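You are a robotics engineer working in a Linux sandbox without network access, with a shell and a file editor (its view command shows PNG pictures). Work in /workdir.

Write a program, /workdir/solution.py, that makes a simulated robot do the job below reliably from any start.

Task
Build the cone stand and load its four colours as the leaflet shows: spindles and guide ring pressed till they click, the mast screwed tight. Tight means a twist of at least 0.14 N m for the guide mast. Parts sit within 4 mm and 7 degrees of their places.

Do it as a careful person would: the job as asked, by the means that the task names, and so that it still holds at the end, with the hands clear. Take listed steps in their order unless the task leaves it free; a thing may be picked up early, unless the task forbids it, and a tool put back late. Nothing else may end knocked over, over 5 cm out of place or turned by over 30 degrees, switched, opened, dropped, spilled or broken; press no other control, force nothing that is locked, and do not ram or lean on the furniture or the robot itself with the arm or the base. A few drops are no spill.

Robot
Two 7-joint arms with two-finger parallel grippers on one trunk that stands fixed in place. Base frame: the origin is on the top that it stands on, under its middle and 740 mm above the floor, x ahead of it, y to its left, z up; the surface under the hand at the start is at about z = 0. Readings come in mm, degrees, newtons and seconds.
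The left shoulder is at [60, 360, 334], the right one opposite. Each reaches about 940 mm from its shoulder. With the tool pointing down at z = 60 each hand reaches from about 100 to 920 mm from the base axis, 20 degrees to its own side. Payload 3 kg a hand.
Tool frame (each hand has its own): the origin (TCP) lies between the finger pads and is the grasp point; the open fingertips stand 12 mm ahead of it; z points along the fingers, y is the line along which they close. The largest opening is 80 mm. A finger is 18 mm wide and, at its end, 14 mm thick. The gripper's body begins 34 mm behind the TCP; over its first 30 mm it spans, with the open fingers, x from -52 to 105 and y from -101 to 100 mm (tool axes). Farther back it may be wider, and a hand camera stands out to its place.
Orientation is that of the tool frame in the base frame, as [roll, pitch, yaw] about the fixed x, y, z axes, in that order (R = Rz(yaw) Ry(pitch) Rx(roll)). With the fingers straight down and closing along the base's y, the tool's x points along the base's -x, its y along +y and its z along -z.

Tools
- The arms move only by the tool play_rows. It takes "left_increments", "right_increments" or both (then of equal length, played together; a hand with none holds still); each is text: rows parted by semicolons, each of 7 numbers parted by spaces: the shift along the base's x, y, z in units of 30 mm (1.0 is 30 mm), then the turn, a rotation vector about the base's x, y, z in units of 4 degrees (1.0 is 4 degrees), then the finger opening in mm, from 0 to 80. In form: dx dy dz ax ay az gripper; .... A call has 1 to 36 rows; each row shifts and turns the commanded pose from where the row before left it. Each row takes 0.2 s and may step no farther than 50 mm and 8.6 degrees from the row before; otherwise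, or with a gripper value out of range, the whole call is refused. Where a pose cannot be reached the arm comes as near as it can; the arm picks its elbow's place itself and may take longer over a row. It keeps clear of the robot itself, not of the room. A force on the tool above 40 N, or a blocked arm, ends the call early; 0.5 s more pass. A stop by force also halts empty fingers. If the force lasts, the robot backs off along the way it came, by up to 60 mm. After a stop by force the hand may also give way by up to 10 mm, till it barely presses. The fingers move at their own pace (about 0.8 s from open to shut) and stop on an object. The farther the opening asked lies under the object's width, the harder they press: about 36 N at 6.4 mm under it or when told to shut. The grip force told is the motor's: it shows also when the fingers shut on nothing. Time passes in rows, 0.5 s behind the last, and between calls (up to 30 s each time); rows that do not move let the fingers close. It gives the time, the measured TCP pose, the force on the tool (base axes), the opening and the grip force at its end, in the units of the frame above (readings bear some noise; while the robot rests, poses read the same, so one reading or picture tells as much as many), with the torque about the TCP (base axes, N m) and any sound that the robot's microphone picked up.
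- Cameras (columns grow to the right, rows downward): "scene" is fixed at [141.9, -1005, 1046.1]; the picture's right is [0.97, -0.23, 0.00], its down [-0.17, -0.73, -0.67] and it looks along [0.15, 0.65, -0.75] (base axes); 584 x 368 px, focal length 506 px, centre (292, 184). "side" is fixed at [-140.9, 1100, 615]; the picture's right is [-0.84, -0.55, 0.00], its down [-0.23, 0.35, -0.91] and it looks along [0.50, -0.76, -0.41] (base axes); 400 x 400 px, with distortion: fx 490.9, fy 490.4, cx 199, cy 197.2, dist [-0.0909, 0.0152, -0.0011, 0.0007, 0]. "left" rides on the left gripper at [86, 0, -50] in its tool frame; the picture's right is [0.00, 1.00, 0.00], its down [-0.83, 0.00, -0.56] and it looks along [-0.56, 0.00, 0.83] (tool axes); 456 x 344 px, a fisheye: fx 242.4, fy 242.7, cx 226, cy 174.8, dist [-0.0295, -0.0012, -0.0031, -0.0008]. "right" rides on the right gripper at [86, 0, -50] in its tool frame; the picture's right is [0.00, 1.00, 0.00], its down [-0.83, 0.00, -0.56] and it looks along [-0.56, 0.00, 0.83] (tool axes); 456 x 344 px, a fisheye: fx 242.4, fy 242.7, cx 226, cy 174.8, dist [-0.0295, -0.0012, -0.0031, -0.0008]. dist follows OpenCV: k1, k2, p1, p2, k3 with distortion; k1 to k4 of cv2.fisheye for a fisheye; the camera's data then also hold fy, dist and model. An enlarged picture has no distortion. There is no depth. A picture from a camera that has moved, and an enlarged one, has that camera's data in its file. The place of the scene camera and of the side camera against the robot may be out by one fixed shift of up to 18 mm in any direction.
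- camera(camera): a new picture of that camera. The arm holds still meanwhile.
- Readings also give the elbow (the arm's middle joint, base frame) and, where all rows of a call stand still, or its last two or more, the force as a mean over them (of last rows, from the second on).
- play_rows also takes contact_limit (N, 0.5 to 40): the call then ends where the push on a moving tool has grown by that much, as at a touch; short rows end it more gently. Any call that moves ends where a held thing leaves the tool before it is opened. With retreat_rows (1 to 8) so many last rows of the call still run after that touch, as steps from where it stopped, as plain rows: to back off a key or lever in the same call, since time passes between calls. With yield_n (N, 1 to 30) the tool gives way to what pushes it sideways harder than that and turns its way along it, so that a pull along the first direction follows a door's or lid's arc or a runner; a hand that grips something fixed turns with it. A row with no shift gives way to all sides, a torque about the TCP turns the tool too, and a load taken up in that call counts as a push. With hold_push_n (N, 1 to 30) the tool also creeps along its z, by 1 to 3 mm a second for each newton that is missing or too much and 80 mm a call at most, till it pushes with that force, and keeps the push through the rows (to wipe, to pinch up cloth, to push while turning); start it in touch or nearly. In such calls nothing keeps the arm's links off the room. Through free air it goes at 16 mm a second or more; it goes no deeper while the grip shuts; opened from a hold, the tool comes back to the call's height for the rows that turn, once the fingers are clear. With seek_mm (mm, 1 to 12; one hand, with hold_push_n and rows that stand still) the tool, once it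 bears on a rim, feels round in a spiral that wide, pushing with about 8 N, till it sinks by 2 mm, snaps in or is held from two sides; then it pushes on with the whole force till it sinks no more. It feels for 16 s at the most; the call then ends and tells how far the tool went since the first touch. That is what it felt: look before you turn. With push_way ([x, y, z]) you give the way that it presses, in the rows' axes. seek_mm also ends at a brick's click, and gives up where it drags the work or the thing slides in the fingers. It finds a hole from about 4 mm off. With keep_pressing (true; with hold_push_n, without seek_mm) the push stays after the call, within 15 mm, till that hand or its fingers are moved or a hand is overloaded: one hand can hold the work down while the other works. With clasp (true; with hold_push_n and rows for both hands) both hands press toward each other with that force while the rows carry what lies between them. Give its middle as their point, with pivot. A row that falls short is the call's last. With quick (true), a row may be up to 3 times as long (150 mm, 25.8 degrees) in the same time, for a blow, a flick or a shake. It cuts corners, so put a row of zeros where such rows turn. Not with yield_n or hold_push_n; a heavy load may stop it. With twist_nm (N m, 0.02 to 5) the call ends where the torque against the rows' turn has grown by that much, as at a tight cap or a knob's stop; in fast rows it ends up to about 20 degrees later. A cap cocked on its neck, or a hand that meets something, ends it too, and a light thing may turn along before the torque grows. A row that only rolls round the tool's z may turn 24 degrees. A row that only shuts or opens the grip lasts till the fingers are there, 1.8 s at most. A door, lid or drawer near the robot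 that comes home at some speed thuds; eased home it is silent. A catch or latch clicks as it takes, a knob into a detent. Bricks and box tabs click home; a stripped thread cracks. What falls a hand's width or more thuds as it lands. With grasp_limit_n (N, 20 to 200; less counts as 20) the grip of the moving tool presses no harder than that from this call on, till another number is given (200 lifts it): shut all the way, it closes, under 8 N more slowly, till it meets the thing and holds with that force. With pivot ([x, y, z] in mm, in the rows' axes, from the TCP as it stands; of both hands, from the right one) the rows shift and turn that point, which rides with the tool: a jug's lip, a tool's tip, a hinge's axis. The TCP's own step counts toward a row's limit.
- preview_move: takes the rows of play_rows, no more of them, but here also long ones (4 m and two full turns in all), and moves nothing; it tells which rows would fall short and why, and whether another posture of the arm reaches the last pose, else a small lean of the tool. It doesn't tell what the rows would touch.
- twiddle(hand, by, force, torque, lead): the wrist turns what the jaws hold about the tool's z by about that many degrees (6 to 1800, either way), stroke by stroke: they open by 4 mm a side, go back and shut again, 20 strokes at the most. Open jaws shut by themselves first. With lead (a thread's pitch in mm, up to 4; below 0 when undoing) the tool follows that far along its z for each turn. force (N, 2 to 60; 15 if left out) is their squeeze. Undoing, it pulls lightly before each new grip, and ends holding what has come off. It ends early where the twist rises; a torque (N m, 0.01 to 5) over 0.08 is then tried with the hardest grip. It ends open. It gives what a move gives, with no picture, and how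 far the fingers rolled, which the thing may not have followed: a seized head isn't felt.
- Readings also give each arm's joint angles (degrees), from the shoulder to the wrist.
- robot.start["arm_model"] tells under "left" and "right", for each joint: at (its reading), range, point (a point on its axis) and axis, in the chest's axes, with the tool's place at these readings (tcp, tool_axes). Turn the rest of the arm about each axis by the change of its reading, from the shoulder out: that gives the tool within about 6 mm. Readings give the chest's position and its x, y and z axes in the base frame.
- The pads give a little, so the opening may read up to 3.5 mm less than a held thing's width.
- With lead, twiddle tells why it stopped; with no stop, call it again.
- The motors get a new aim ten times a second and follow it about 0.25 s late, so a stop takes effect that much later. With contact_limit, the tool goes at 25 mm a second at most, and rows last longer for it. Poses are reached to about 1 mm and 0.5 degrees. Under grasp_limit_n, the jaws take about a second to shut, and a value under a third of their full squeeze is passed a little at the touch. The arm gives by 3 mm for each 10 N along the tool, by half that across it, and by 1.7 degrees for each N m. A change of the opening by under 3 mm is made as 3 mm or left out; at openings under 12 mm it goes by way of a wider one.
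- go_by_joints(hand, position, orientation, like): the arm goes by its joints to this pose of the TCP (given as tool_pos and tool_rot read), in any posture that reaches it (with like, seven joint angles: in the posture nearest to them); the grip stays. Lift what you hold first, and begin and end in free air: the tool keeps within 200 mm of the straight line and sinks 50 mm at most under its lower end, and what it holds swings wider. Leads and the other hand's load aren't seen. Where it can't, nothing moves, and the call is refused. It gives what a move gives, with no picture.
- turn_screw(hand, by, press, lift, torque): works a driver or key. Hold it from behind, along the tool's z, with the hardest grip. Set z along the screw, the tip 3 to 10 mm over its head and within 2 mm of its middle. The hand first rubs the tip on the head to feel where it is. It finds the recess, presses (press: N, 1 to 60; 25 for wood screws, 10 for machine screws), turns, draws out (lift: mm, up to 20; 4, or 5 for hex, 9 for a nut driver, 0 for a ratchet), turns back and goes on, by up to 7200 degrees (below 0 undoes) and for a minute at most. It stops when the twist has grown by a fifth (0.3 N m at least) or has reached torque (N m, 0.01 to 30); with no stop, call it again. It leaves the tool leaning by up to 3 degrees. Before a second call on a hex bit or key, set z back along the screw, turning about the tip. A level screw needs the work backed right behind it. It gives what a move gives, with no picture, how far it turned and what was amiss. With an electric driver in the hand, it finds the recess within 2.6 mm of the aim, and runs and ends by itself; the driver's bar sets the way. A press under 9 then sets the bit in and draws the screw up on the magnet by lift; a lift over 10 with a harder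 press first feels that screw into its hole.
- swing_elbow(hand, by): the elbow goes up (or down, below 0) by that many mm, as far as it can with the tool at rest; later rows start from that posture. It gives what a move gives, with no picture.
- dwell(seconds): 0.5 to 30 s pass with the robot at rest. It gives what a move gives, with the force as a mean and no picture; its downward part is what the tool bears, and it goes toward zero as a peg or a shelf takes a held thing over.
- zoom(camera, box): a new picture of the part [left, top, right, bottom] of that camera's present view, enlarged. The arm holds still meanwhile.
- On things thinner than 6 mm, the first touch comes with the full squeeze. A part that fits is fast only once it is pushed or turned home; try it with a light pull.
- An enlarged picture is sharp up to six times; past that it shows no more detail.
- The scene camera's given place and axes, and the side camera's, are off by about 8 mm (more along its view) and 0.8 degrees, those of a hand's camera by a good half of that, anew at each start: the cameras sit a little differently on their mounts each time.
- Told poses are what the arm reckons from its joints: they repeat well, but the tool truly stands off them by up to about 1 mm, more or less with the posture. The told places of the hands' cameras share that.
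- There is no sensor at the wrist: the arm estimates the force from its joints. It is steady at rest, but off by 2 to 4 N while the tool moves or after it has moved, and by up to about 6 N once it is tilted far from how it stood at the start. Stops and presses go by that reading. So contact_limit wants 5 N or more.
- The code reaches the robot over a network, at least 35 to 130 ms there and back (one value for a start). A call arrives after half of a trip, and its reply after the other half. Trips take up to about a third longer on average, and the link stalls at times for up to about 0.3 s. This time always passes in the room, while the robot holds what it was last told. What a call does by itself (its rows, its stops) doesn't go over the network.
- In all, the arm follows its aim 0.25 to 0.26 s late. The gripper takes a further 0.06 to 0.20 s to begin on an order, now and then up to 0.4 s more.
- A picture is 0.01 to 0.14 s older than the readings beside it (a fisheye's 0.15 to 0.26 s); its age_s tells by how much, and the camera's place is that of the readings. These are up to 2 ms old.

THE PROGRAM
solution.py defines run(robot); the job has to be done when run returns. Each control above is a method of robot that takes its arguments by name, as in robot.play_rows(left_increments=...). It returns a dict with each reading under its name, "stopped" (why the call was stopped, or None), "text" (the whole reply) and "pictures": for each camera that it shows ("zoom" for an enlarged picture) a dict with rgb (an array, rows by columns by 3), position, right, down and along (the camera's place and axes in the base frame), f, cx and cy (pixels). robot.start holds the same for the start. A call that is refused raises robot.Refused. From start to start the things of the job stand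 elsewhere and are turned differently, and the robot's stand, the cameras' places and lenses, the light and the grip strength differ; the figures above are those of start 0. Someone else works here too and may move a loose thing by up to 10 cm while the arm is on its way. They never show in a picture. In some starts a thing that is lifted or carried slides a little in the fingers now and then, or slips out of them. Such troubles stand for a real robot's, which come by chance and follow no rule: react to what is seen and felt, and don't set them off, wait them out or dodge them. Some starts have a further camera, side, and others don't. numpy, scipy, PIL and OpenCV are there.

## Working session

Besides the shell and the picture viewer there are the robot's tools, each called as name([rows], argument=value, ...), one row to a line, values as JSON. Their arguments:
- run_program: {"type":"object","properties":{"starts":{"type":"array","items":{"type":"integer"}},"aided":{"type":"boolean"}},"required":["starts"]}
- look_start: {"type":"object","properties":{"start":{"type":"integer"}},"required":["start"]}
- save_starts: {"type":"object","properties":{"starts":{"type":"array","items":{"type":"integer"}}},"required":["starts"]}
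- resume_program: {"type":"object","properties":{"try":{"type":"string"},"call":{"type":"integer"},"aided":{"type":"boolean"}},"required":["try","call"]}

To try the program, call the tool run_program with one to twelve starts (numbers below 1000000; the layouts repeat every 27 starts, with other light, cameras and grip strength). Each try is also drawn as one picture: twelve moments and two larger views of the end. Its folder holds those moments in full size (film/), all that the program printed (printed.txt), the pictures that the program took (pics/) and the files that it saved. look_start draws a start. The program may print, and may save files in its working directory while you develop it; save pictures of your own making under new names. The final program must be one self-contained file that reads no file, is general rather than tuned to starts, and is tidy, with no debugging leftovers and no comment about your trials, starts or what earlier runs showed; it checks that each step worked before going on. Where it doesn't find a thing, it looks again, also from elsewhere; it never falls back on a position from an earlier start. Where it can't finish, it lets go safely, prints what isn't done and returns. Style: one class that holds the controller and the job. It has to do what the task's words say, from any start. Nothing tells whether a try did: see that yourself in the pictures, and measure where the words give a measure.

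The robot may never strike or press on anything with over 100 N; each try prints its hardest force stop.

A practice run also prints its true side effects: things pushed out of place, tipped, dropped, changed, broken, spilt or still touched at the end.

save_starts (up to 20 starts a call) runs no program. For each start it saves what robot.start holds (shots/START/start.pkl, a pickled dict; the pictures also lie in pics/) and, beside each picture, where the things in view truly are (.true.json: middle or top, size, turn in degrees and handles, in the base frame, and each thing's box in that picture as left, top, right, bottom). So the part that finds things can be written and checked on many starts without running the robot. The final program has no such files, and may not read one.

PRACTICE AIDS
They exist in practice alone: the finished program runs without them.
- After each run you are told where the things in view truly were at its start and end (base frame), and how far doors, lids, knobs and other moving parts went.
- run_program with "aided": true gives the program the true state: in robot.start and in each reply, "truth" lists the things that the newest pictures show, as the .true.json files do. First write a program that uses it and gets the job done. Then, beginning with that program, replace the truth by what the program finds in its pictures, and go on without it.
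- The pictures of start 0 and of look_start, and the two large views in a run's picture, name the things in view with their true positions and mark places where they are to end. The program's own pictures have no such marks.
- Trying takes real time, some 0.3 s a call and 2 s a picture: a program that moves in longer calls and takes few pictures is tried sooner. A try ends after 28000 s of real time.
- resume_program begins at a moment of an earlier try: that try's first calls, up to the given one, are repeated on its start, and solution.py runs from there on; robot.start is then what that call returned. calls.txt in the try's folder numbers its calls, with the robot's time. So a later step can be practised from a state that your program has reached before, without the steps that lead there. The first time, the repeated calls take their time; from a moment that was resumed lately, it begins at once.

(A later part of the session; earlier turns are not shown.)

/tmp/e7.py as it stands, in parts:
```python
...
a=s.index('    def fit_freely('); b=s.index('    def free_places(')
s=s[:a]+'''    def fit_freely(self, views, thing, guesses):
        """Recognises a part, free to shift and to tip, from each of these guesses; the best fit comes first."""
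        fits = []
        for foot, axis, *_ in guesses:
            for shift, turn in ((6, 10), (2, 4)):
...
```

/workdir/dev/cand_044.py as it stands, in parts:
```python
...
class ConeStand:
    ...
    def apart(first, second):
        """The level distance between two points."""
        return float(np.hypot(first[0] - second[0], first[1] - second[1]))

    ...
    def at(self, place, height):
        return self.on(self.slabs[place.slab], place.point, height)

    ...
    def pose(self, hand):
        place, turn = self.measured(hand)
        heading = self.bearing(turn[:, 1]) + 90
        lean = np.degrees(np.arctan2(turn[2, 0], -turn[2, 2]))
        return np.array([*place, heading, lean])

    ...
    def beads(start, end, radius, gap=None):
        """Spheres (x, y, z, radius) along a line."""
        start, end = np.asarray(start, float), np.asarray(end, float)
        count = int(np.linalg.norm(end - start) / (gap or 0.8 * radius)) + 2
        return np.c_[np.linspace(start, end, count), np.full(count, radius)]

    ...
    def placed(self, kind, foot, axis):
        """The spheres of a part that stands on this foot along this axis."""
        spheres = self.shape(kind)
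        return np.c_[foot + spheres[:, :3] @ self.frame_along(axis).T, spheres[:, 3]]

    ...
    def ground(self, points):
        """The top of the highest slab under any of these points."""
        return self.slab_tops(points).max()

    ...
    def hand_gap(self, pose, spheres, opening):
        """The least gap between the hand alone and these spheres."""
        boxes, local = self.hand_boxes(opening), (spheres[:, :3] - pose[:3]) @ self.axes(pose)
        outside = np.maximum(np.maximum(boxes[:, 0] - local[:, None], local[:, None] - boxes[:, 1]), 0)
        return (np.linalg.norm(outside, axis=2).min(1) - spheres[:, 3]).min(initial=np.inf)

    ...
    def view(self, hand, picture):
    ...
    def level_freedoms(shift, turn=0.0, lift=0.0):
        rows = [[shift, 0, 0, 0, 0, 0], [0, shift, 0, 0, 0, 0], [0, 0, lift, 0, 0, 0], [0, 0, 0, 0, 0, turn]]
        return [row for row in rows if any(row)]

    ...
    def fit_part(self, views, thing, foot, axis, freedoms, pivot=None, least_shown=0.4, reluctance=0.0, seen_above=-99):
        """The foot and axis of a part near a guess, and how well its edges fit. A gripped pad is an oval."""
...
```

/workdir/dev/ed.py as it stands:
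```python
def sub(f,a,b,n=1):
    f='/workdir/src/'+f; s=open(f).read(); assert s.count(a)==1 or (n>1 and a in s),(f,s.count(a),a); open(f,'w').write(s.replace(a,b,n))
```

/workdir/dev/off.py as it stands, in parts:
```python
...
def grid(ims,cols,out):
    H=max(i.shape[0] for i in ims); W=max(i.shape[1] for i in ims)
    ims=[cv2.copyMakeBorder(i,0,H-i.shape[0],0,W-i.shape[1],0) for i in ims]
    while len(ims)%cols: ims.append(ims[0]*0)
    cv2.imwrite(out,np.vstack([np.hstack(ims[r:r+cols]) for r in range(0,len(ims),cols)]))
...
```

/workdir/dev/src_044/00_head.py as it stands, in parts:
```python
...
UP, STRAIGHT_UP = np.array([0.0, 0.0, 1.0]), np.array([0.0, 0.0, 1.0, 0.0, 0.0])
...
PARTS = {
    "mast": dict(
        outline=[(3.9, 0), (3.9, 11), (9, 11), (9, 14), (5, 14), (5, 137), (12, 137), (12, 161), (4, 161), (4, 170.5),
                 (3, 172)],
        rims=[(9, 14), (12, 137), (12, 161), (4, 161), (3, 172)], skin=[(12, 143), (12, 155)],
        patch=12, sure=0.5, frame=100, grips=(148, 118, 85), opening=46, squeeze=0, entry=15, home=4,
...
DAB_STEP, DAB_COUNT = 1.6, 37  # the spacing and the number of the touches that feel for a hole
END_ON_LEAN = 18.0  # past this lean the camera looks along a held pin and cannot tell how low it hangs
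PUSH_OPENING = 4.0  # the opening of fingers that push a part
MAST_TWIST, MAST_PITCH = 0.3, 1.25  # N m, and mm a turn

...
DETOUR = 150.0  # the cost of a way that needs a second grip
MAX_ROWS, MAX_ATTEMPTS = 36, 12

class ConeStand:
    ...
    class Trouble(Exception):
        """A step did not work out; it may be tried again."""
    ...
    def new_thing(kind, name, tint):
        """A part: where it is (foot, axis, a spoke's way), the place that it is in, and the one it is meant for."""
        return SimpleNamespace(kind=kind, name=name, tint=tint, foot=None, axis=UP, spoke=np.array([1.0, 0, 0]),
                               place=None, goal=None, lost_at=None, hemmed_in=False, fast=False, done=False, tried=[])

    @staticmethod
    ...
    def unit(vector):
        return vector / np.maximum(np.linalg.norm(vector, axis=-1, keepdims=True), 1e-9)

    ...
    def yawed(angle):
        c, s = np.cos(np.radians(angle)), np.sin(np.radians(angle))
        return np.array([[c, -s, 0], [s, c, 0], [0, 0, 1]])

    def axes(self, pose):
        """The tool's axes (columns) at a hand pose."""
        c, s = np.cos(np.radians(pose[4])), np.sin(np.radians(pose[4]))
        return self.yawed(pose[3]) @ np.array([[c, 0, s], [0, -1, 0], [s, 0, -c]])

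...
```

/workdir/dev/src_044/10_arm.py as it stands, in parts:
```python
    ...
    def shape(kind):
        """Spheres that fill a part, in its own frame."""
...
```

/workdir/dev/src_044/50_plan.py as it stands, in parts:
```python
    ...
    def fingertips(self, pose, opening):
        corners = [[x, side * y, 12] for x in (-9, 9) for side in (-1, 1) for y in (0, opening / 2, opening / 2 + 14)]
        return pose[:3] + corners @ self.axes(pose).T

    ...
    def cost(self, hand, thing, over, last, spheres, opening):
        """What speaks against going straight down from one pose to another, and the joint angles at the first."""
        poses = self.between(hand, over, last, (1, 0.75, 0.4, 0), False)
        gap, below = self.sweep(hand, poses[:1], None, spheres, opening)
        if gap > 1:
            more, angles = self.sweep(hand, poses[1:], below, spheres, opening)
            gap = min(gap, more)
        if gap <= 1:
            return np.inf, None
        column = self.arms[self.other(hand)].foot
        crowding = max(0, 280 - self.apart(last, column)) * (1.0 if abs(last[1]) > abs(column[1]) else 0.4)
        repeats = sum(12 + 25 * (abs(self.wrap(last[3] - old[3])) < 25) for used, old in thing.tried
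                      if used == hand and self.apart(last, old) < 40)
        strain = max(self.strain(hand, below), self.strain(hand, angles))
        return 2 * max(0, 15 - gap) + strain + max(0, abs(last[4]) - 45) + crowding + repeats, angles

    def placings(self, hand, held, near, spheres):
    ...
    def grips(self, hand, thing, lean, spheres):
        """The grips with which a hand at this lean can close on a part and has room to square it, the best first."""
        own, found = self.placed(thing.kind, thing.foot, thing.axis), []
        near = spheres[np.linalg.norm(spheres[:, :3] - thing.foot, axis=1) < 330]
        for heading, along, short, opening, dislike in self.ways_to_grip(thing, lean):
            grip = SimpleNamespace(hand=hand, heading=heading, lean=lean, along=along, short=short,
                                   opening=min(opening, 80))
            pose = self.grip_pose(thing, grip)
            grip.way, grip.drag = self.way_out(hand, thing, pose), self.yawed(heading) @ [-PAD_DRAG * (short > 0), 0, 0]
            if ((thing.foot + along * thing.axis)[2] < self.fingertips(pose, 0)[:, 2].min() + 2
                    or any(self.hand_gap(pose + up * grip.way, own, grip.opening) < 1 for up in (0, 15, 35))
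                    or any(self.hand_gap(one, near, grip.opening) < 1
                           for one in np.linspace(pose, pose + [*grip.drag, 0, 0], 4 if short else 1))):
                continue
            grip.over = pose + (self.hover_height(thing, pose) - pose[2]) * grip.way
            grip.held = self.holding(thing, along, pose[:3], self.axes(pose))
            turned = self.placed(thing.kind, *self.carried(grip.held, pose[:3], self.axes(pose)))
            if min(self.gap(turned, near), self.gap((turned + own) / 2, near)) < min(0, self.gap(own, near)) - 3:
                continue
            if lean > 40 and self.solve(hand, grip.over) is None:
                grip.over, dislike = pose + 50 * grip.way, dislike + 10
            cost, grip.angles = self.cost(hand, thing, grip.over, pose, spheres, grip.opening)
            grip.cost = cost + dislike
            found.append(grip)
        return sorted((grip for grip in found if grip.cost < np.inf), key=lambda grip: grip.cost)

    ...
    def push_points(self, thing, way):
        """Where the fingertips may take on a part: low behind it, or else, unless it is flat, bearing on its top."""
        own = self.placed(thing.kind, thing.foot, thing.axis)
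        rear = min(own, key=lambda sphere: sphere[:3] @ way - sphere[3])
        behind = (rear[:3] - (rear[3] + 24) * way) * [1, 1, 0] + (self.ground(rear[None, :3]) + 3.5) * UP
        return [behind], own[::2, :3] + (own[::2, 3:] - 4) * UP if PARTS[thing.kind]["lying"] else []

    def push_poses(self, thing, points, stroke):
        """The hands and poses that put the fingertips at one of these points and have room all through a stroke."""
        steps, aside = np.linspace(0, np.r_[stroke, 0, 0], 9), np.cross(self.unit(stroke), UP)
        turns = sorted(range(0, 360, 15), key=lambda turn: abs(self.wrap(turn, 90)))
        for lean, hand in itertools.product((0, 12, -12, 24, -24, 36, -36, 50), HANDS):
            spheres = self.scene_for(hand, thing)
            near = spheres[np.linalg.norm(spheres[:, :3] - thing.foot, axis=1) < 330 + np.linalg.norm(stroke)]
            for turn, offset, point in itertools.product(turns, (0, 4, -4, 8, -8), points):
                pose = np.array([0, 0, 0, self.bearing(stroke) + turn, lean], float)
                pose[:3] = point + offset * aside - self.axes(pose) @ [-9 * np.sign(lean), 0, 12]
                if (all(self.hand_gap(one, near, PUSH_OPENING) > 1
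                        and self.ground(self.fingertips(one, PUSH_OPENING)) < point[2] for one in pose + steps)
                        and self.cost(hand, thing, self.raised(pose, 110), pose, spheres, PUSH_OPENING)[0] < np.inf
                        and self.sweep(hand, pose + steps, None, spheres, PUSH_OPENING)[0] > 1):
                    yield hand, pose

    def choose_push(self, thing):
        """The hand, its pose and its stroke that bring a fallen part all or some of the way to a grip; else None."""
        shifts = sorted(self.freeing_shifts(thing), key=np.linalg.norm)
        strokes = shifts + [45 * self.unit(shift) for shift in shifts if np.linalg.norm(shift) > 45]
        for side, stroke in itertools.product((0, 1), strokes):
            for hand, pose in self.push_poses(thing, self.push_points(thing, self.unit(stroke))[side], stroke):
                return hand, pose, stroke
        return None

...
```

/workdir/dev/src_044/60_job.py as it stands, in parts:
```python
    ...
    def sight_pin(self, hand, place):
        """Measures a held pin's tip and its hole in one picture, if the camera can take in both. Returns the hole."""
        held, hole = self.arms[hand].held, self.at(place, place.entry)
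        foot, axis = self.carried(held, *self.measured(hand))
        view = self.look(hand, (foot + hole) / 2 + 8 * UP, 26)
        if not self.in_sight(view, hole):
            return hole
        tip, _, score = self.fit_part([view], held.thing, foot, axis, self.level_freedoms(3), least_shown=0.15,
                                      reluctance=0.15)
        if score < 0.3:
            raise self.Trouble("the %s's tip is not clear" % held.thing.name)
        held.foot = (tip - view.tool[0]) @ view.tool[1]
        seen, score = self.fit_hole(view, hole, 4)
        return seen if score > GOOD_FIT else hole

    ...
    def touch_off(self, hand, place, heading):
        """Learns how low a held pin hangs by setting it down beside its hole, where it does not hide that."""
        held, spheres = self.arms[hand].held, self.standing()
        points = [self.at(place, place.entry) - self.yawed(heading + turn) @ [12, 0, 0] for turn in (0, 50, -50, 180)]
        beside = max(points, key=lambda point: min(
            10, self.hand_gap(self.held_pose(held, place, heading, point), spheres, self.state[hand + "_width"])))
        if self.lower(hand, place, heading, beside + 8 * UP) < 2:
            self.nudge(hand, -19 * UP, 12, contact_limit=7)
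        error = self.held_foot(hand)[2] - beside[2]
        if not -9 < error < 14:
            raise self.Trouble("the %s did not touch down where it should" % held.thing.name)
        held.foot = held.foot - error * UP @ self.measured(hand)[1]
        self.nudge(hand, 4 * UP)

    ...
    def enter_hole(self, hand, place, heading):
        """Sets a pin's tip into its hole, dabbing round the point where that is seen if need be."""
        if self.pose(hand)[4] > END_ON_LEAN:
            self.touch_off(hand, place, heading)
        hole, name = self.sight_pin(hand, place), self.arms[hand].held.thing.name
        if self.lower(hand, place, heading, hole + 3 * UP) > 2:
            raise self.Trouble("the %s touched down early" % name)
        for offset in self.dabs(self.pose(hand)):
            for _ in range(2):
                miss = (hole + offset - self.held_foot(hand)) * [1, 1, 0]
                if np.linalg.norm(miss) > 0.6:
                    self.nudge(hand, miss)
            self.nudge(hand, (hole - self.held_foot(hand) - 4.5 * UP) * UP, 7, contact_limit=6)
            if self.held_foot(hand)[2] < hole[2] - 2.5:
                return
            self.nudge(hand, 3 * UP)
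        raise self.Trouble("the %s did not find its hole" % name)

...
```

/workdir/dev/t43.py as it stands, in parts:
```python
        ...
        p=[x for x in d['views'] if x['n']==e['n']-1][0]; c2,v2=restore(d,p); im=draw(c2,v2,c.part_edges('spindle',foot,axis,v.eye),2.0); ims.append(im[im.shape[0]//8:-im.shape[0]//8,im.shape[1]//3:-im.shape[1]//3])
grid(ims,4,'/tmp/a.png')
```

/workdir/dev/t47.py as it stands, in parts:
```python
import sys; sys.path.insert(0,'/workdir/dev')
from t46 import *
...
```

View /workdir/runs/046_start163/film.png

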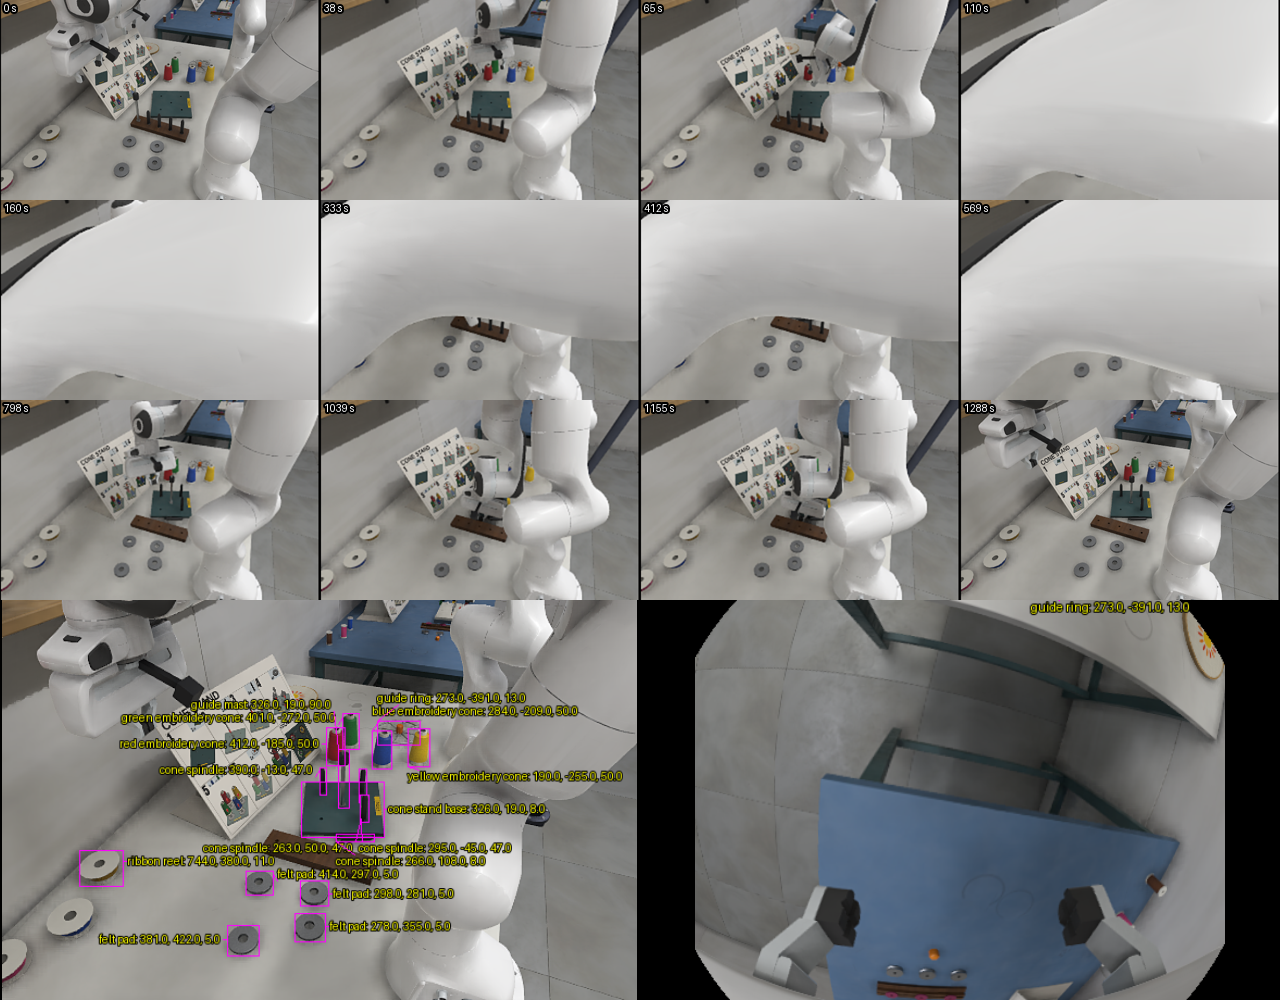

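```bash
cd /workdir && ls runs/045_start163/pics | grep png | sed -n 25,200p | tr '\n' ' ' | sed 's/\.png//g'; echo; sed -n 68,72p runs/045_start163/calls.txt | cut -c1-200; cat dev/t42.py | head -60; cat dev/drop.py
```

```text
138_zoom 143_zoom 158_left 159_zoom 171_left 175_left 179_zoom 184_zoom 190_zoom 195_zoom 202_left 203_zoom 215_left 218_left 222_zoom 228_zoom 233_zoom 238_zoom 245_left 246_zoom 253_zoom 261_left 262_zoom 263_zoom 274_left 275_zoom 278_left 281_left 285_zoom 290_zoom 296_zoom 301_zoom 321_left 322_zoom 336_left 339_left 343_zoom 349_zoom 354_zoom 359_zoom 366_left 367_zoom 374_zoom 378_left 379_zoom 380_zoom 398_right 399_zoom 403_right 406_right 410_zoom 415_zoom 420_zoom 425_zoom 432_right 433_zoom 440_zoom 444_right 445_zoom 448_right 449_zoom 450_zoom 467_left 468_zoom 472_left 475_left 479_zoom 484_zoom 489_zoom 494_zoom 501_left 502_zoom 509_zoom 
68 135.7 s play_rows
69 137.0 s dwell
70 137.1 s zoom
71 138.5 s play_rows
72 139.9 s play_rows
from off import *
for run,n,kind,foot,ax in (('032_start5',127,'mast',[411.8,114.1,9.7],[.86,.51,.01]),('032_start6',583,'spindle',[399.3,51.8,23.1],[.7,-.71,-.03]),('034_start6',154,'mast',[417.2,143.1,8.2],[-1,.09,.02]),('034_start6',637,'spindle',[381.3,143.2,10.],[-1,-.06,-.04])):
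    d=loadrun(run); foot=np.array(foot); ax=np.array(ax); ax/=np.linalg.norm(ax)
    c,v=restore(d,[e for e in d['views'] if e['n']<=n][-1])
    for a in c.arms.values(): a.opening=80.
    th=[t for t in c.things if t.kind==kind and t.foot is None][0]; th.foot,th.axis=foot,ax
    for k in range(5):
        t0=time.time(); print(run,kind,th.foot,list(c.freeing_shifts(th))); r=c.choose_push(th); print('   ',r,'%.0fs'%(time.time()-t0),flush=True)
        if r is None: break
        th.foot=th.foot+r[2]*(1-8/np.linalg.norm(r[2]))
        if c.choose_grip(th): print('    gripped'); break


# ---- dev only: lets go of things on purpose in mid-carry, to practise the recovery
_rng = np.random.default_rng(int(_time.time() * 1000) % 100000)
_DROP = {}
_leg = ConeStand.leg
def _leg2(self, hand, goal, swing=False, speed=40.0):
    arm = self.arms[hand]
    if swing and arm.held is not None and _DROP.get(id(arm.held.thing), 0) < _PLAN.get(arm.held.thing.kind, 0) and _rng.random() < _CHANCE[arm.held.thing.kind]:
        _DROP[id(arm.held.thing)] = _DROP.get(id(arm.held.thing), 0) + 1
        mids = self.between(hand, self.pose(hand), goal, _rng.uniform(0.05, 1, 20), True)
        mid = next((m for m in mids if _GUTTER and not self.ground(m[None, :3])), mids[0])
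        _leg(self, hand, mid, True, speed)
        _log('DROP', arm.held.thing.name, self.held_foot(hand))
        self.set_opening(hand, 80); self.call('dwell', seconds=1.0)
        self.lose(hand)
    return _leg(self, hand, goal, swing, speed)
ConeStand.leg = _leg2
_PLAN = dict(mast=1, spindle=1, pad=1, cone=1, ring=1); _CHANCE = dict(mast=0.6, spindle=0.5, pad=0.3, cone=0.4, ring=0.6)
_persist = ConeStand.persist
def _persist2(self, step, *a, **k):
    try:
        return _persist(self, step, *a, **k)
    except ConeStand.Stuck as e:
        if step.__name__ == 'g' and a and hasattr(a[0], 'kind'):
            _log('GAVE UP', a[0].name, e); raise
        raise
ConeStand.persist = _persist2
_GUTTER = False
```

```bash
cd /workdir && cat > dev/pv.py <<'EOF'
import sys,glob,cv2,numpy as np
sys.path.insert(0,'/workdir/dev')
from off import grid
ims=[]
for n in sys.argv[2:]:
    f=glob.glob('/workdir/runs/%s/pics/%03d_*.png'%(sys.argv[1],int(n)))[0]; im=cv2.imread(f)
    im=cv2.resize(im,None,fx=300/im.shape[0],fy=300/im.shape[0],interpolation=cv2.INTER_AREA); im=(255*(im/255.)**0.65).astype(np.uint8)
    if im.shape[1]>300: im=im[:,(im.shape[1]-300)//2:][:,:300].copy()
    cv2.putText(im,n,(5,15),0,0.5,(0,0,255),1); ims.append(im)
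grid(ims,5,'/tmp/a.png')
EOF
ls runs/045_start163/pics | grep png | sed -n 14,25p | tr '\n' ' '; python3 dev/pv.py 045_start163 133 143 159 195 203 238 246 253 262 275 301 322 359 367 379 399 425 433 445 468
```

```text
076_zoom.png 082_zoom.png 089_zoom.png 096_zoom.png 103_right.png 104_zoom.png 112_zoom.png 119_right.png 122_right.png 127_zoom.png 132_zoom.png 138_zoom.png Traceback (most recent call last):
  File "/workdir/dev/pv.py", line 6, in <module>
    f=glob.glob('/workdir/runs/%s/pics/%03d_*.png'%(sys.argv[1],int(n)))[0]; im=cv2.imread(f)
      ~~~~~~~~~~~~~~~~~~~~~~~~~~~~~~~~~~~~~~~~~~~~~~~~~~~~~~~~~~~~~~~~~~^^^
IndexError: list index out of range
```

View /tmp/a.png

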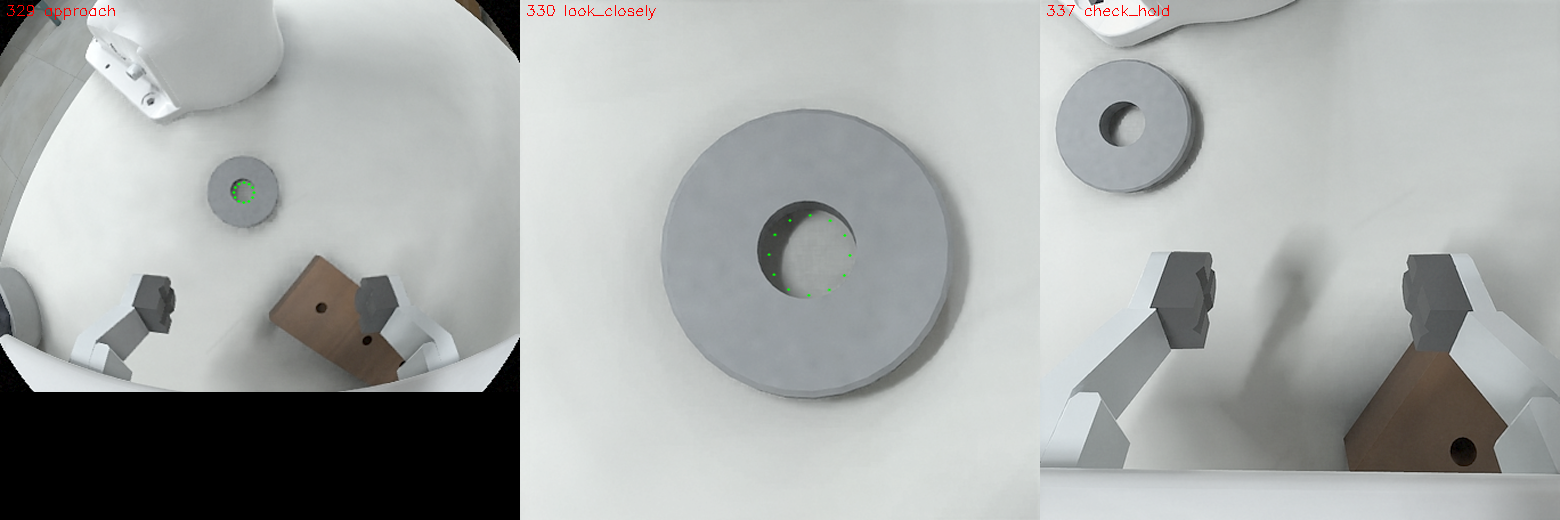

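```bash
cd /workdir && python3 dev/pv.py 045_start163 132 143 159 195 203 238 246 253 262 275 301 322 359 367 379 399 425 433 445 468
```

```text
(no output)
```

View /tmp/a.png

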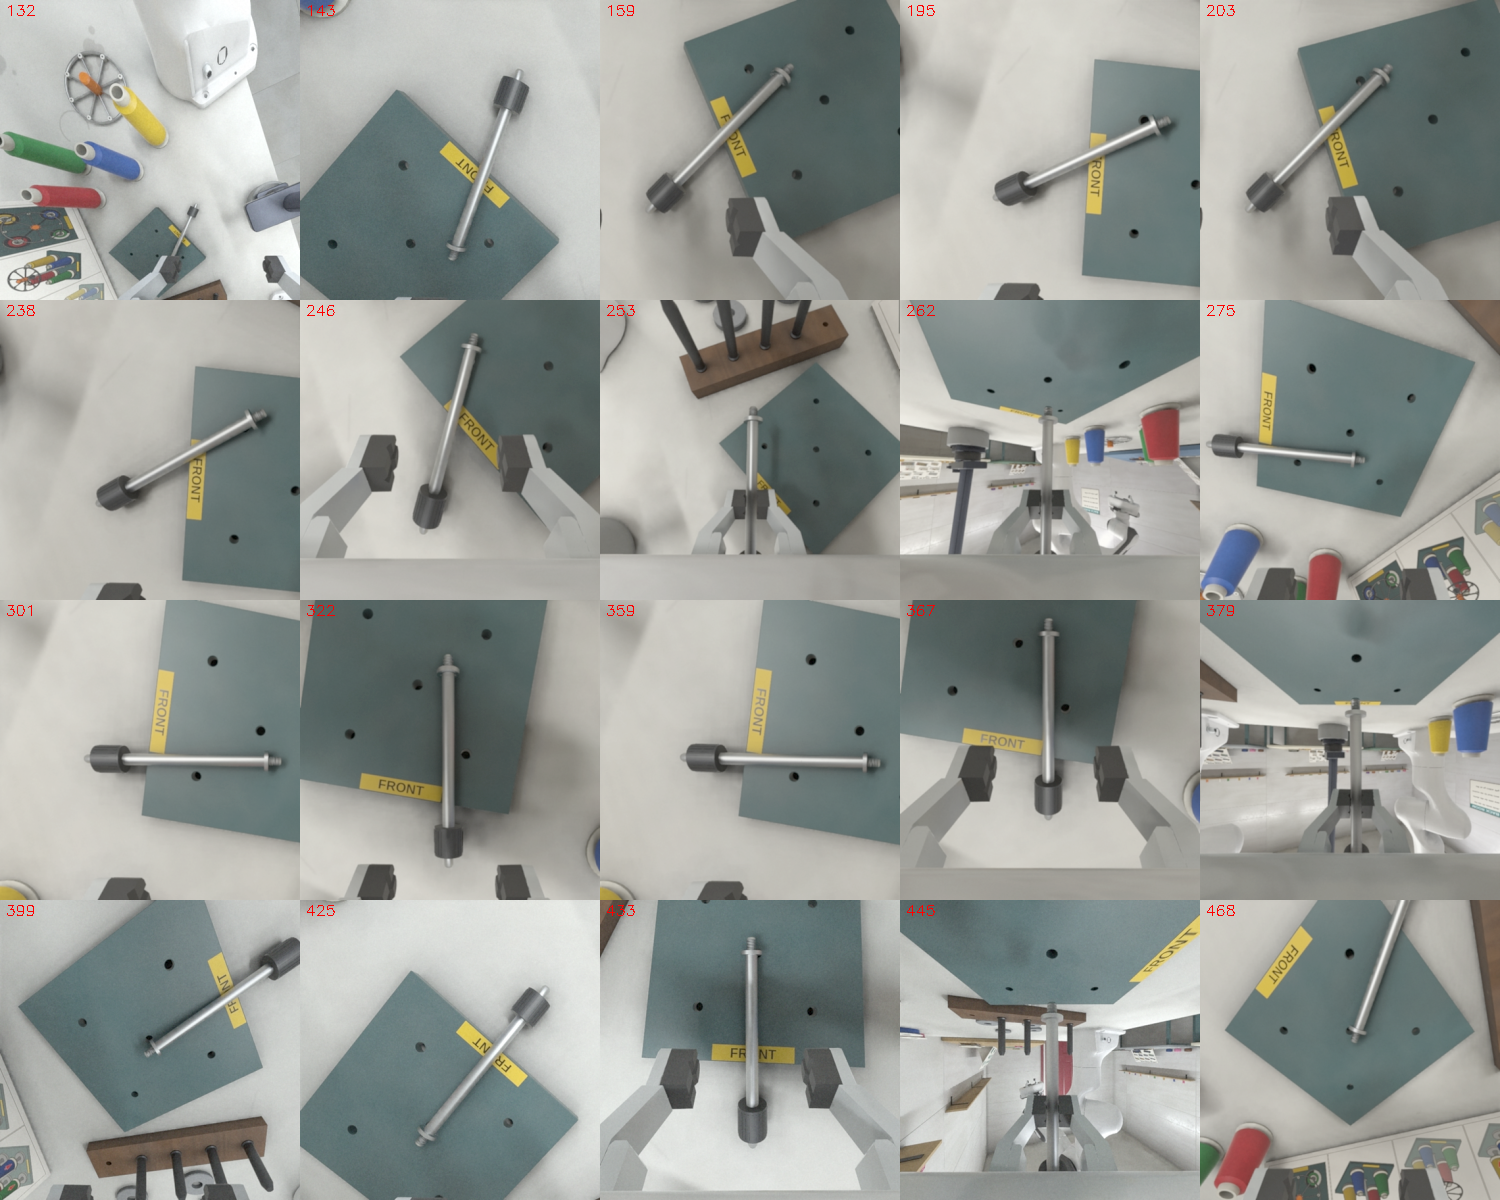

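```bash
cd /workdir && sed -n 258,276p runs/045_start163/calls.txt | tr '\n' ';'; cat > solution.py <<'EOF'
def run(robot):
    def show(r):
        print(r['left_tool_pos'], r['left_tool_rot'], r['left_width'], r['left_contact_force'], r.get('stopped'))
        for t in r.get('truth') or []:
            if 'mast' in t['name'] or 'base' in t['name']: print('  ', {k: v for k, v in t.items() if k != 'box'})
    show(robot.start)
    show(robot.camera(camera='left'))
    robot.zoom(camera='left', box=[170, 40, 290, 160])
    robot.camera(camera='scene')
EOF
```

```text
258 490.2 s play_rows;259 492.1 s play_rows;260 493.1 s play_rows;261 494.3 s dwell;262 494.4 s zoom;263 507.1 s play_rows;264 508.1 s play_rows;265 514.5 s play_rows;266 516.9 s go_by_joints;267 521.1 s go_by_joints;268 525.5 s go_by_joints;269 530.1 s play_rows;270 531.9 s go_by_joints;271 541.6 s play_rows;272 543.5 s go_by_joints;273 547.8 s go_by_joints;274 551.9 s go_by_joints;275 559.6 s play_rows;276 562.1 s go_by_joints;
```

resume_program(try="045_start163", call=268, aided=true)

```text
start 163: the program crashed; ended at 526 s after 1 calls; force stops 0; side effects: none; picture: runs/047_start163/film.png
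truly, at the start (base frame, mm): cone stand base middle [326.0, 19.0, 8.0], turned -71.0 degrees; felt pad middle [298.0, 281.0, 5.0], turned -91.0 degrees; red embroidery cone middle [412.0, -185.0, 50.0], turned -106.0 degrees; felt pad middle [278.0, 355.0, 5.0], turned -92.0 degrees; yellow embroidery cone middle [190.0, -255.0, 50.0], turned -71.0 degrees; felt pad middle [414.0, 297.0, 5.0], turned -56.0 degrees; green embroidery cone middle [401.0, -272.0, 50.0], turned -78.0 degrees; felt pad middle [381.0, 422.0, 5.0], turned -76.0 degrees; blue embroidery cone middle [284.0, -209.0, 50.0], turned -93.0 degrees; cone spindle middle [222.0, 191.0, 52.0], turned -91.0 degrees; cone spindle middle [272.0, 191.0, 52.0], turned -91.0 degrees; cone spindle middle [322.0, 190.0, 52.0], turned -91.0 degrees; cone spindle middle [372.0, 189.0, 52.0], turned -91.0 degrees; guide mast middle [422.0, 188.0, 95.0], turned -91.0 degrees; guide ring middle [273.0, -391.0, 13.0], turned -92.0 degrees; cone stand leaflet middle [592.0, -13.0, 133.0], turned -99.0 degrees
truly, at the end (base frame, mm): cone stand base middle [326.0, 19.0, 8.0], turned -71.0 degrees; felt pad middle [298.0, 281.0, 5.0], turned -91.0 degrees; red embroidery cone middle [412.0, -185.0, 50.0], turned -106.0 degrees; felt pad middle [278.0, 355.0, 5.0], turned -92.0 degrees; yellow embroidery cone middle [190.0, -255.0, 50.0], turned -71.0 degrees; felt pad middle [414.0, 297.0, 5.0], turned -56.0 degrees; green embroidery cone middle [401.0, -272.0, 50.0], turned -78.0 degrees; felt pad middle [381.0, 422.0, 5.0], turned -76.0 degrees; blue embroidery cone middle [284.0, -209.0, 50.0], turned -93.0 degrees; cone spindle middle [222.0, 191.0, 52.0], turned -91.0 degrees; cone spindle middle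 [272.0, 191.0, 52.0], turned -91.0 degrees; cone spindle middle [322.0, 190.0, 52.0], turned -91.0 degrees; cone spindle middle [372.0, 189.0, 52.0], turned -91.0 degrees; guide mast middle [279.0, -36.0, 21.0], turned -64.0 degrees; guide ring middle [273.0, -391.0, 13.0], turned -92.0 degrees
[201.3, 892.0, 305.3] [-170.1, -8.9, -105.8] 80.0 [-0.5, -0.2, 3.2] None
   {'name': 'cone stand base', 'centre': [326.0, 19.0, 8.0], 'size': [190.0, 190.0, 15.0], 'yaw': -71.0, 'tilt': 0, 'foot_top_z': [0.0, 15.0]}
   {'name': 'guide mast', 'centre': [279.0, -36.0, 21.0], 'size': [24.0, 24.0, 172.0], 'yaw': -64.0, 'tilt': 92, 'foot_top_z': [1.0, 41.0]}
Traceback (most recent call last):
  File "solution.py", line 7, in run
    show(robot.camera(camera='left'))
    ~~~~^^^^^^^^^^^^^^^^^^^^^^^^^^^^^
  File "solution.py", line 3, in show
    print(r['left_tool_pos'], r['left_tool_rot'], r['left_width'], r['left_contact_force'], r.get('stopped'))
          ~^^^^^^^^^^^^^^^^^
KeyError: 'left_tool_pos'
```

```bash
cd /workdir && sed -n 228,258p runs/045_start163/calls.txt | tr '\n' ';'; echo; grep -c . runs/045_start163/calls.txt; grep -E "zoom|camera" runs/045_start163/calls.txt | awk '{printf "%s ",$1}'; cat > solution.py <<'EOF'
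def run(robot):
    def show(r):
        print([r.get('left_' + k) for k in ('tool_pos', 'tool_rot', 'width', 'contact_force')], r.get('stopped'))
        for t in r.get('truth') or []:
            if 'mast' in t['name']: print('  ', {k: v for k, v in t.items() if k != 'box'})
    show(robot.start)
    show(robot.camera(camera='left'))
    robot.zoom(camera='left', box=[150, 30, 310, 190])
EOF
```

```text
228 442.0 s play_rows;229 442.9 s play_rows;230 444.9 s play_rows;231 446.5 s play_rows;232 448.3 s play_rows;233 450.9 s play_rows;234 457.0 s play_rows;235 458.3 s dwell;236 458.4 s camera;237 459.0 s zoom;238 460.9 s play_rows;239 462.2 s dwell;240 462.2 s camera;241 464.1 s play_rows;242 465.4 s dwell;243 465.5 s camera;244 469.3 s play_rows;245 470.3 s play_rows;246 471.6 s dwell;247 471.6 s zoom;248 472.7 s play_rows;249 474.5 s play_rows;250 475.5 s play_rows;251 476.8 s dwell;252 476.9 s zoom;253 485.4 s play_rows;254 486.8 s play_rows;255 487.8 s play_rows;256 489.1 s dwell;257 489.2 s zoom;258 490.2 s play_rows;
475
6 7 8 17 23 28 34 41 53 59 64 70 76 81 82 89 95 98 102 107 112 117 129 130 141 144 148 153 158 163 169 170 181 184 188 193 198 203 209 210 217 224 225 226 236 237 240 243 247 252 257 262 280 281 294 297 301 306 311 316 322 323 330 334 335 336 353 354 357 360 364 369 374 379 385 386 393 397 398 401 402 403 419 420 423 426 430 435 440 445 451 452 459 
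```

resume_program(try="045_start163", call=231, aided=true)

```text
start 163: the program ran to its end; ended at 447 s after 2 calls; force stops 0; side effects: cones mast is still touched; picture: runs/048_start163/film.png
truly, at the start (base frame, mm): cone stand base middle [326.0, 19.0, 8.0], turned -71.0 degrees; felt pad middle [298.0, 281.0, 5.0], turned -91.0 degrees; red embroidery cone middle [412.0, -185.0, 50.0], turned -106.0 degrees; felt pad middle [278.0, 355.0, 5.0], turned -92.0 degrees; yellow embroidery cone middle [190.0, -255.0, 50.0], turned -71.0 degrees; felt pad middle [414.0, 297.0, 5.0], turned -56.0 degrees; green embroidery cone middle [401.0, -272.0, 50.0], turned -78.0 degrees; felt pad middle [381.0, 422.0, 5.0], turned -76.0 degrees; blue embroidery cone middle [284.0, -209.0, 50.0], turned -93.0 degrees; cone spindle middle [222.0, 191.0, 52.0], turned -91.0 degrees; cone spindle middle [272.0, 191.0, 52.0], turned -91.0 degrees; cone spindle middle [322.0, 190.0, 52.0], turned -91.0 degrees; cone spindle middle [372.0, 189.0, 52.0], turned -91.0 degrees; guide mast middle [422.0, 188.0, 95.0], turned -91.0 degrees; guide ring middle [273.0, -391.0, 13.0], turned -92.0 degrees; cone stand leaflet middle [592.0, -13.0, 133.0], turned -99.0 degrees
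truly, at the end (base frame, mm): cone stand base middle [326.0, 19.0, 8.0], turned -71.0 degrees; felt pad middle [298.0, 281.0, 5.0], turned -91.0 degrees; red embroidery cone middle [412.0, -185.0, 50.0], turned -106.0 degrees; felt pad middle [278.0, 355.0, 5.0], turned -92.0 degrees; yellow embroidery cone middle [190.0, -255.0, 50.0], turned -71.0 degrees; felt pad middle [414.0, 297.0, 5.0], turned -56.0 degrees; green embroidery cone middle [401.0, -272.0, 50.0], turned -78.0 degrees; felt pad middle [381.0, 422.0, 5.0], turned -76.0 degrees; blue embroidery cone middle [284.0, -209.0, 50.0], turned -93.0 degrees; cone spindle middle [222.0, 191.0, 52.0], turned -91.0 degrees; cone spindle middle [272.0, 191.0, 52.0], turned -91.0 degrees; cone spindle middle [322.0, 190.0, 52.0], turned -91.0 degrees; cone spindle middle [372.0, 189.0, 52.0], turned -91.0 degrees; guide mast middle [327.0, 21.0, 101.0], turned 43.0 degrees; guide ring middle [273.0, -391.0, 13.0], turned -92.0 degrees; spindle block middle [322.0, 190.0, 10.0], turned -91.0 degrees
[[336.3, 31.8, 101.6], [179.6, 46.8, 48.1], 9.0, [0.7, -0.4, 5.5]] None
   {'name': 'guide mast', 'centre': [327.0, 21.0, 101.0], 'size': [24.0, 24.0, 172.0], 'yaw': 43.0, 'tilt': 7, 'foot_top_z': [14.0, 188.0]}
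[None, None, None, None] None
   {'name': 'guide mast', 'centre': [327.0, 21.0, 101.0], 'size': [24.0, 24.0, 172.0], 'yaw': 43.0, 'tilt': 7, 'foot_top_z': [14.0, 188.0]}
```

```bash
cd /workdir && cp dev/cand_044.py solution.py && python3 - <<'EOF'
import sys; sys.path.insert(0,'dev')
from ed import sub
sub('00_head.py','''END_ON_LEAN = 18.0  # past this lean the camera looks along a held pin and cannot tell how low it hangs
''','''END_ON_LEAN = 18.0  # past this lean the camera looks along a held pin and cannot tell how low it hangs
FACE_ON_LEAN = -30.0  # under this lean the camera faces a held pin and cannot tell a swing from a slide
''')
sub('00_head.py','MAX_ROWS, MAX_ATTEMPTS = 36, 12','MAX_ROWS, MAX_ATTEMPTS = 36, 24')
sub('00_head.py','''                               place=None, goal=None, lost_at=None, hemmed_in=False, fast=False, done=False, tried=[])''',
'''                               place=None, goal=None, lost_at=None, hemmed_in=False, fast=False, done=False,
                               tried=[], pushed_at=[])''')
sub('60_job.py','''        tip, _, score = self.fit_part([view], held.thing, foot, axis, self.level_freedoms(3), least_shown=0.15,
                                      reluctance=0.15)
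        if score < 0.3:
            raise self.Trouble("the %s's tip is not clear" % held.thing.name)
        held.foot = (tip - view.tool[0]) @ view.tool[1]
''','''        (tool, axes), freedoms = view.tool, self.level_freedoms(3)
        if self.pose(hand)[4] < FACE_ON_LEAN:
            freedoms = [[*(3 * axes[:, 1]), 0, 0, 0], [0, 0, 0, *(16 * axes[:, 1])]]
        foot, axis, score = self.fit_part([view], held.thing, foot, axis, freedoms, foot + (tool - foot) @ axis * axis,
                                          least_shown=0.15, reluctance=0.15)
        if score < 0.3:
            raise self.Trouble("the %s's tip is not clear" % held.thing.name)
        held.foot, held.axis = (foot - tool) @ axes, axis @ axes
''')
sub('60_job.py','''        points = [self.at(place, place.entry) - self.yawed(heading + turn) @ [12, 0, 0] for turn in (0, 50, -50, 180)]
''','''        turns = (0, 50, -50, 180) if self.pose(hand)[4] > 0 else (90, -90)
        points = [self.at(place, place.entry) - self.yawed(heading + turn) @ [12, 0, 0] for turn in turns]
''')
sub('60_job.py','''        if self.pose(hand)[4] > END_ON_LEAN:
''','''        if not FACE_ON_LEAN <= self.pose(hand)[4] <= END_ON_LEAN:
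''')
sub('50_plan.py','''        return 2 * max(0, 15 - gap) + strain + max(0, abs(last[4]) - 45) + crowding + repeats, angles
''','''        steepness = max(0, last[4] - 45, 2 * (FACE_ON_LEAN - last[4]))
        return 2 * max(0, 15 - gap) + strain + steepness + crowding + repeats, angles
''')
sub('50_plan.py','''            if ((thing.foot + along * thing.axis)[2] < self.fingertips(pose, 0)[:, 2].min() + 2
                    or any(self.hand_gap(pose + up * grip.way, own, grip.opening) < 1 for up in (0, 15, 35))
''','''            depth = (thing.foot + along * thing.axis)[2] - self.fingertips(pose, 0)[:, 2].min()
            if (depth < 2 or any(self.hand_gap(pose + up * grip.way, own, grip.opening) < 1 for up in (0, 15, 35))
''')
sub('50_plan.py','''            grip.cost = cost + dislike
''','''            grip.cost = cost + dislike + 10 * max(0, 5.5 - depth) * (thing.kind != "pad")
''')
sub('50_plan.py','''        """Where the fingertips may take on a part: low behind it, or else, unless it is flat, bearing on its top."""
        own = self.placed(thing.kind, thing.foot, thing.axis)
        rear = min(own, key=lambda sphere: sphere[:3] @ way - sphere[3])
        behind = (rear[:3] - (rear[3] + 24) * way) * [1, 1, 0] + (self.ground(rear[None, :3]) + 3.5) * UP
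        return [behind], own[::2, :3] + (own[::2, 3:] - 4) * UP if PARTS[thing.kind]["lying"] else []

    def push_poses(self, thing, points, stroke):
        """The hands and poses that put the fingertips at one of these points and have room all through a stroke."""
''','''        """Where the fingertips may take on a part: low behind it, or else, unless it is flat, bearing on its top.

        With each point come the marks that the fingers have to cover, so that they do not pass the part by.
        """
        own = self.placed(thing.kind, thing.foot, thing.axis)
        rear = min(own, key=lambda sphere: sphere[:3] @ way - sphere[3])
        behind = (rear[:3] - (rear[3] + 24) * way) * [1, 1, 0] + (self.ground(rear[None, :3]) + 3.5) * UP
        tops = own[::2, :3] + (own[::2, 3:] - 4) * UP if PARTS[thing.kind]["lying"] else []
        return ([(behind, self.beads(rear[:3], rear[:3] - 60 * way, 0, 3))],
                [(top, np.array([[*top, 0]])) for top in tops])

    def push_poses(self, thing, points, stroke):
        """The hands and poses that put the fingertips at one of these points and have room all through a stroke."""
        points = [(point, marks) for point, marks in points if all(self.apart(point, at) > 7 for at in thing.pushed_at)]
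''')
sub('50_plan.py','''            for turn, offset, point in itertools.product(turns, (0, 4, -4, 8, -8), points):
''','''            for turn, offset, (point, marks) in itertools.product(turns, (0, 3, -3, 6, -6, 9, -9), points):
''')
sub('50_plan.py','''                if (all(self.hand_gap(one, near, PUSH_OPENING) > 1
                        and self.ground(self.fingertips(one, PUSH_OPENING)) < point[2] for one in pose + steps)
''','''                if (self.hand_gap(pose, marks, PUSH_OPENING) < 1
                        and all(self.hand_gap(one, near, PUSH_OPENING) > 1
                                and self.ground(self.fingertips(one, PUSH_OPENING)) < point[2] for one in pose + steps)
''')
sub('50_plan.py','''                    yield hand, pose

    def choose_push(self, thing):
        """The hand, its pose and its stroke that bring a fallen part all or some of the way to a grip; else None."""
''','''                    yield hand, pose, point

    def choose_push(self, thing):
        """A new push (hand, pose, stroke) that brings a fallen part all or some of the way to a grip; else None."""
''')
sub('50_plan.py','''            for hand, pose in self.push_poses(thing, self.push_points(thing, self.unit(stroke))[side], stroke):
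''','''            for hand, pose, point in self.push_poses(thing, self.push_points(thing, self.unit(stroke))[side], stroke):
                thing.pushed_at.append(point)
''')
EOF
awk 'length>120' src/*.py; cat dev/t5.py | head -40; cat dev/t40.py; cat dev/pins_only.py; nproc
```

```text
from off import *
from tr import truth
np.set_printoptions(precision=0,suppress=True,linewidth=160)
def setup(s):
    st=pickle.load(open(f'/workdir/shots/{s}/start.pkl','rb')); c=make(st); U=truth(s)
    g=lambda n:[t for t in U if n in t['name']]
    b=g('base')[0]; c.slabs['plate']=np.array([*b['centre'][:2],b['yaw']+90.])
    if g('leaflet'):
        l=g('leaflet')[0]; a=l['yaw']+90; c.slabs['sheet']=np.array([*(l['centre'][:2]-96*c.yawed(a)[:2,0]),a])
    pins=g('mast')+g('cone spindle')
    p=pins[0]; a=p['yaw']+90
    if not g('mast'): return None
    c.slabs['block']=np.array([*(p['centre'][:2]-100*c.yawed(a)[:2,0]),a])
    for th,sl in zip(c.things[:5],(100,50,0,-50,-100)): c.put(th,c.slot(th.kind,(float(sl),0.)))
    for th,t in zip(c.things[5:9],g('pad')): th.foot=np.array([*t['centre'][:2],0.])
    for th in c.things[9:]:
        t=g(th.tint+' embroidery' if th.kind=='cone' else 'guide ring')
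        if t: th.foot=np.array([*t[0]['centre'][:2],0.])
    c.colour_plan=list(G['COLOURS']); c.assign_seats()
    return c
def dest(c,g):
    h=g.hand; th=g.held.thing
    sc=c.surroundings(h,[th],c.parked_angles(c.other(h),th.foot))
    return next(c.placings(h,g.held,th.foot,sc))
if __name__=='__main__':
  for s in map(int,sys.argv[1:]):
    c=setup(s)
    if c is None: continue
    c.arms['left'].facing=0.; out=[]; t0=time.time()
    for th in c.things:
        if th.foot is None: out.append('?'); continue
        try:
            g=c.choose_grip(th); h=g.hand; d=dest(c,g)
            out.append('%s%s%d%s'%(th.kind[0],h[0].upper(),g.lean,'' if d[1] is th.goal else '>'+d[1].slab)+(' %s c%.0f'%(th.foot[:2],g.cost) if th.kind=='ring' else ''))
            c.arms[h].facing=None; o=c.other(h); c.arms[o].facing=c.parked_angles(o,th.foot)[0]
        except c.Trouble as e: out.append('FAIL %s %s'%(th.kind,th.foot))
        c.put(th,th.goal)
    print(s,' '.join(out),round(time.time()-t0),flush=True)
from t5 import *
kind=sys.argv[1]; n=0; ok=0
for s,i,f,ax in pickle.load(open('/tmp/cases_%s.pkl'%kind,'rb'))[:int(sys.argv[2])]:
    c=setup(s); th=c.things[i]
    for t in c.things[:i]: c.put(t,t.goal)
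    th.place=None; th.foot,th.axis=f,ax; c.arms['left'].facing=0.
    t0=time.time(); r=c.choose_push(th); n+=1; ok+=r is not None
    print(s,i,c.middle(kind,f,ax),round(c.bearing(ax)),r and '%s %s %s %.0f %.0f'%(r[2][:2],r[0],'top' if r[1][2]-12>c.middle(kind,f,ax)[2]-1 else 'behind',c.wrap(r[1][3]-c.bearing(r[2])),r[1][4]),'%.0fs'%(time.time()-t0),flush=True)
print(ok,'of',n)

# ---- dev only: stop after the pins
_PLAN = dict(mast=1, spindle=1); _CHANCE = dict(mast=1.0, spindle=0.6)
_adv = ConeStand.advance
def _adv2(self, thing):
    if thing.kind == 'pad': raise ConeStand.Stuck('pins done')
    return _adv(self, thing)
ConeStand.advance = _adv2
2
```

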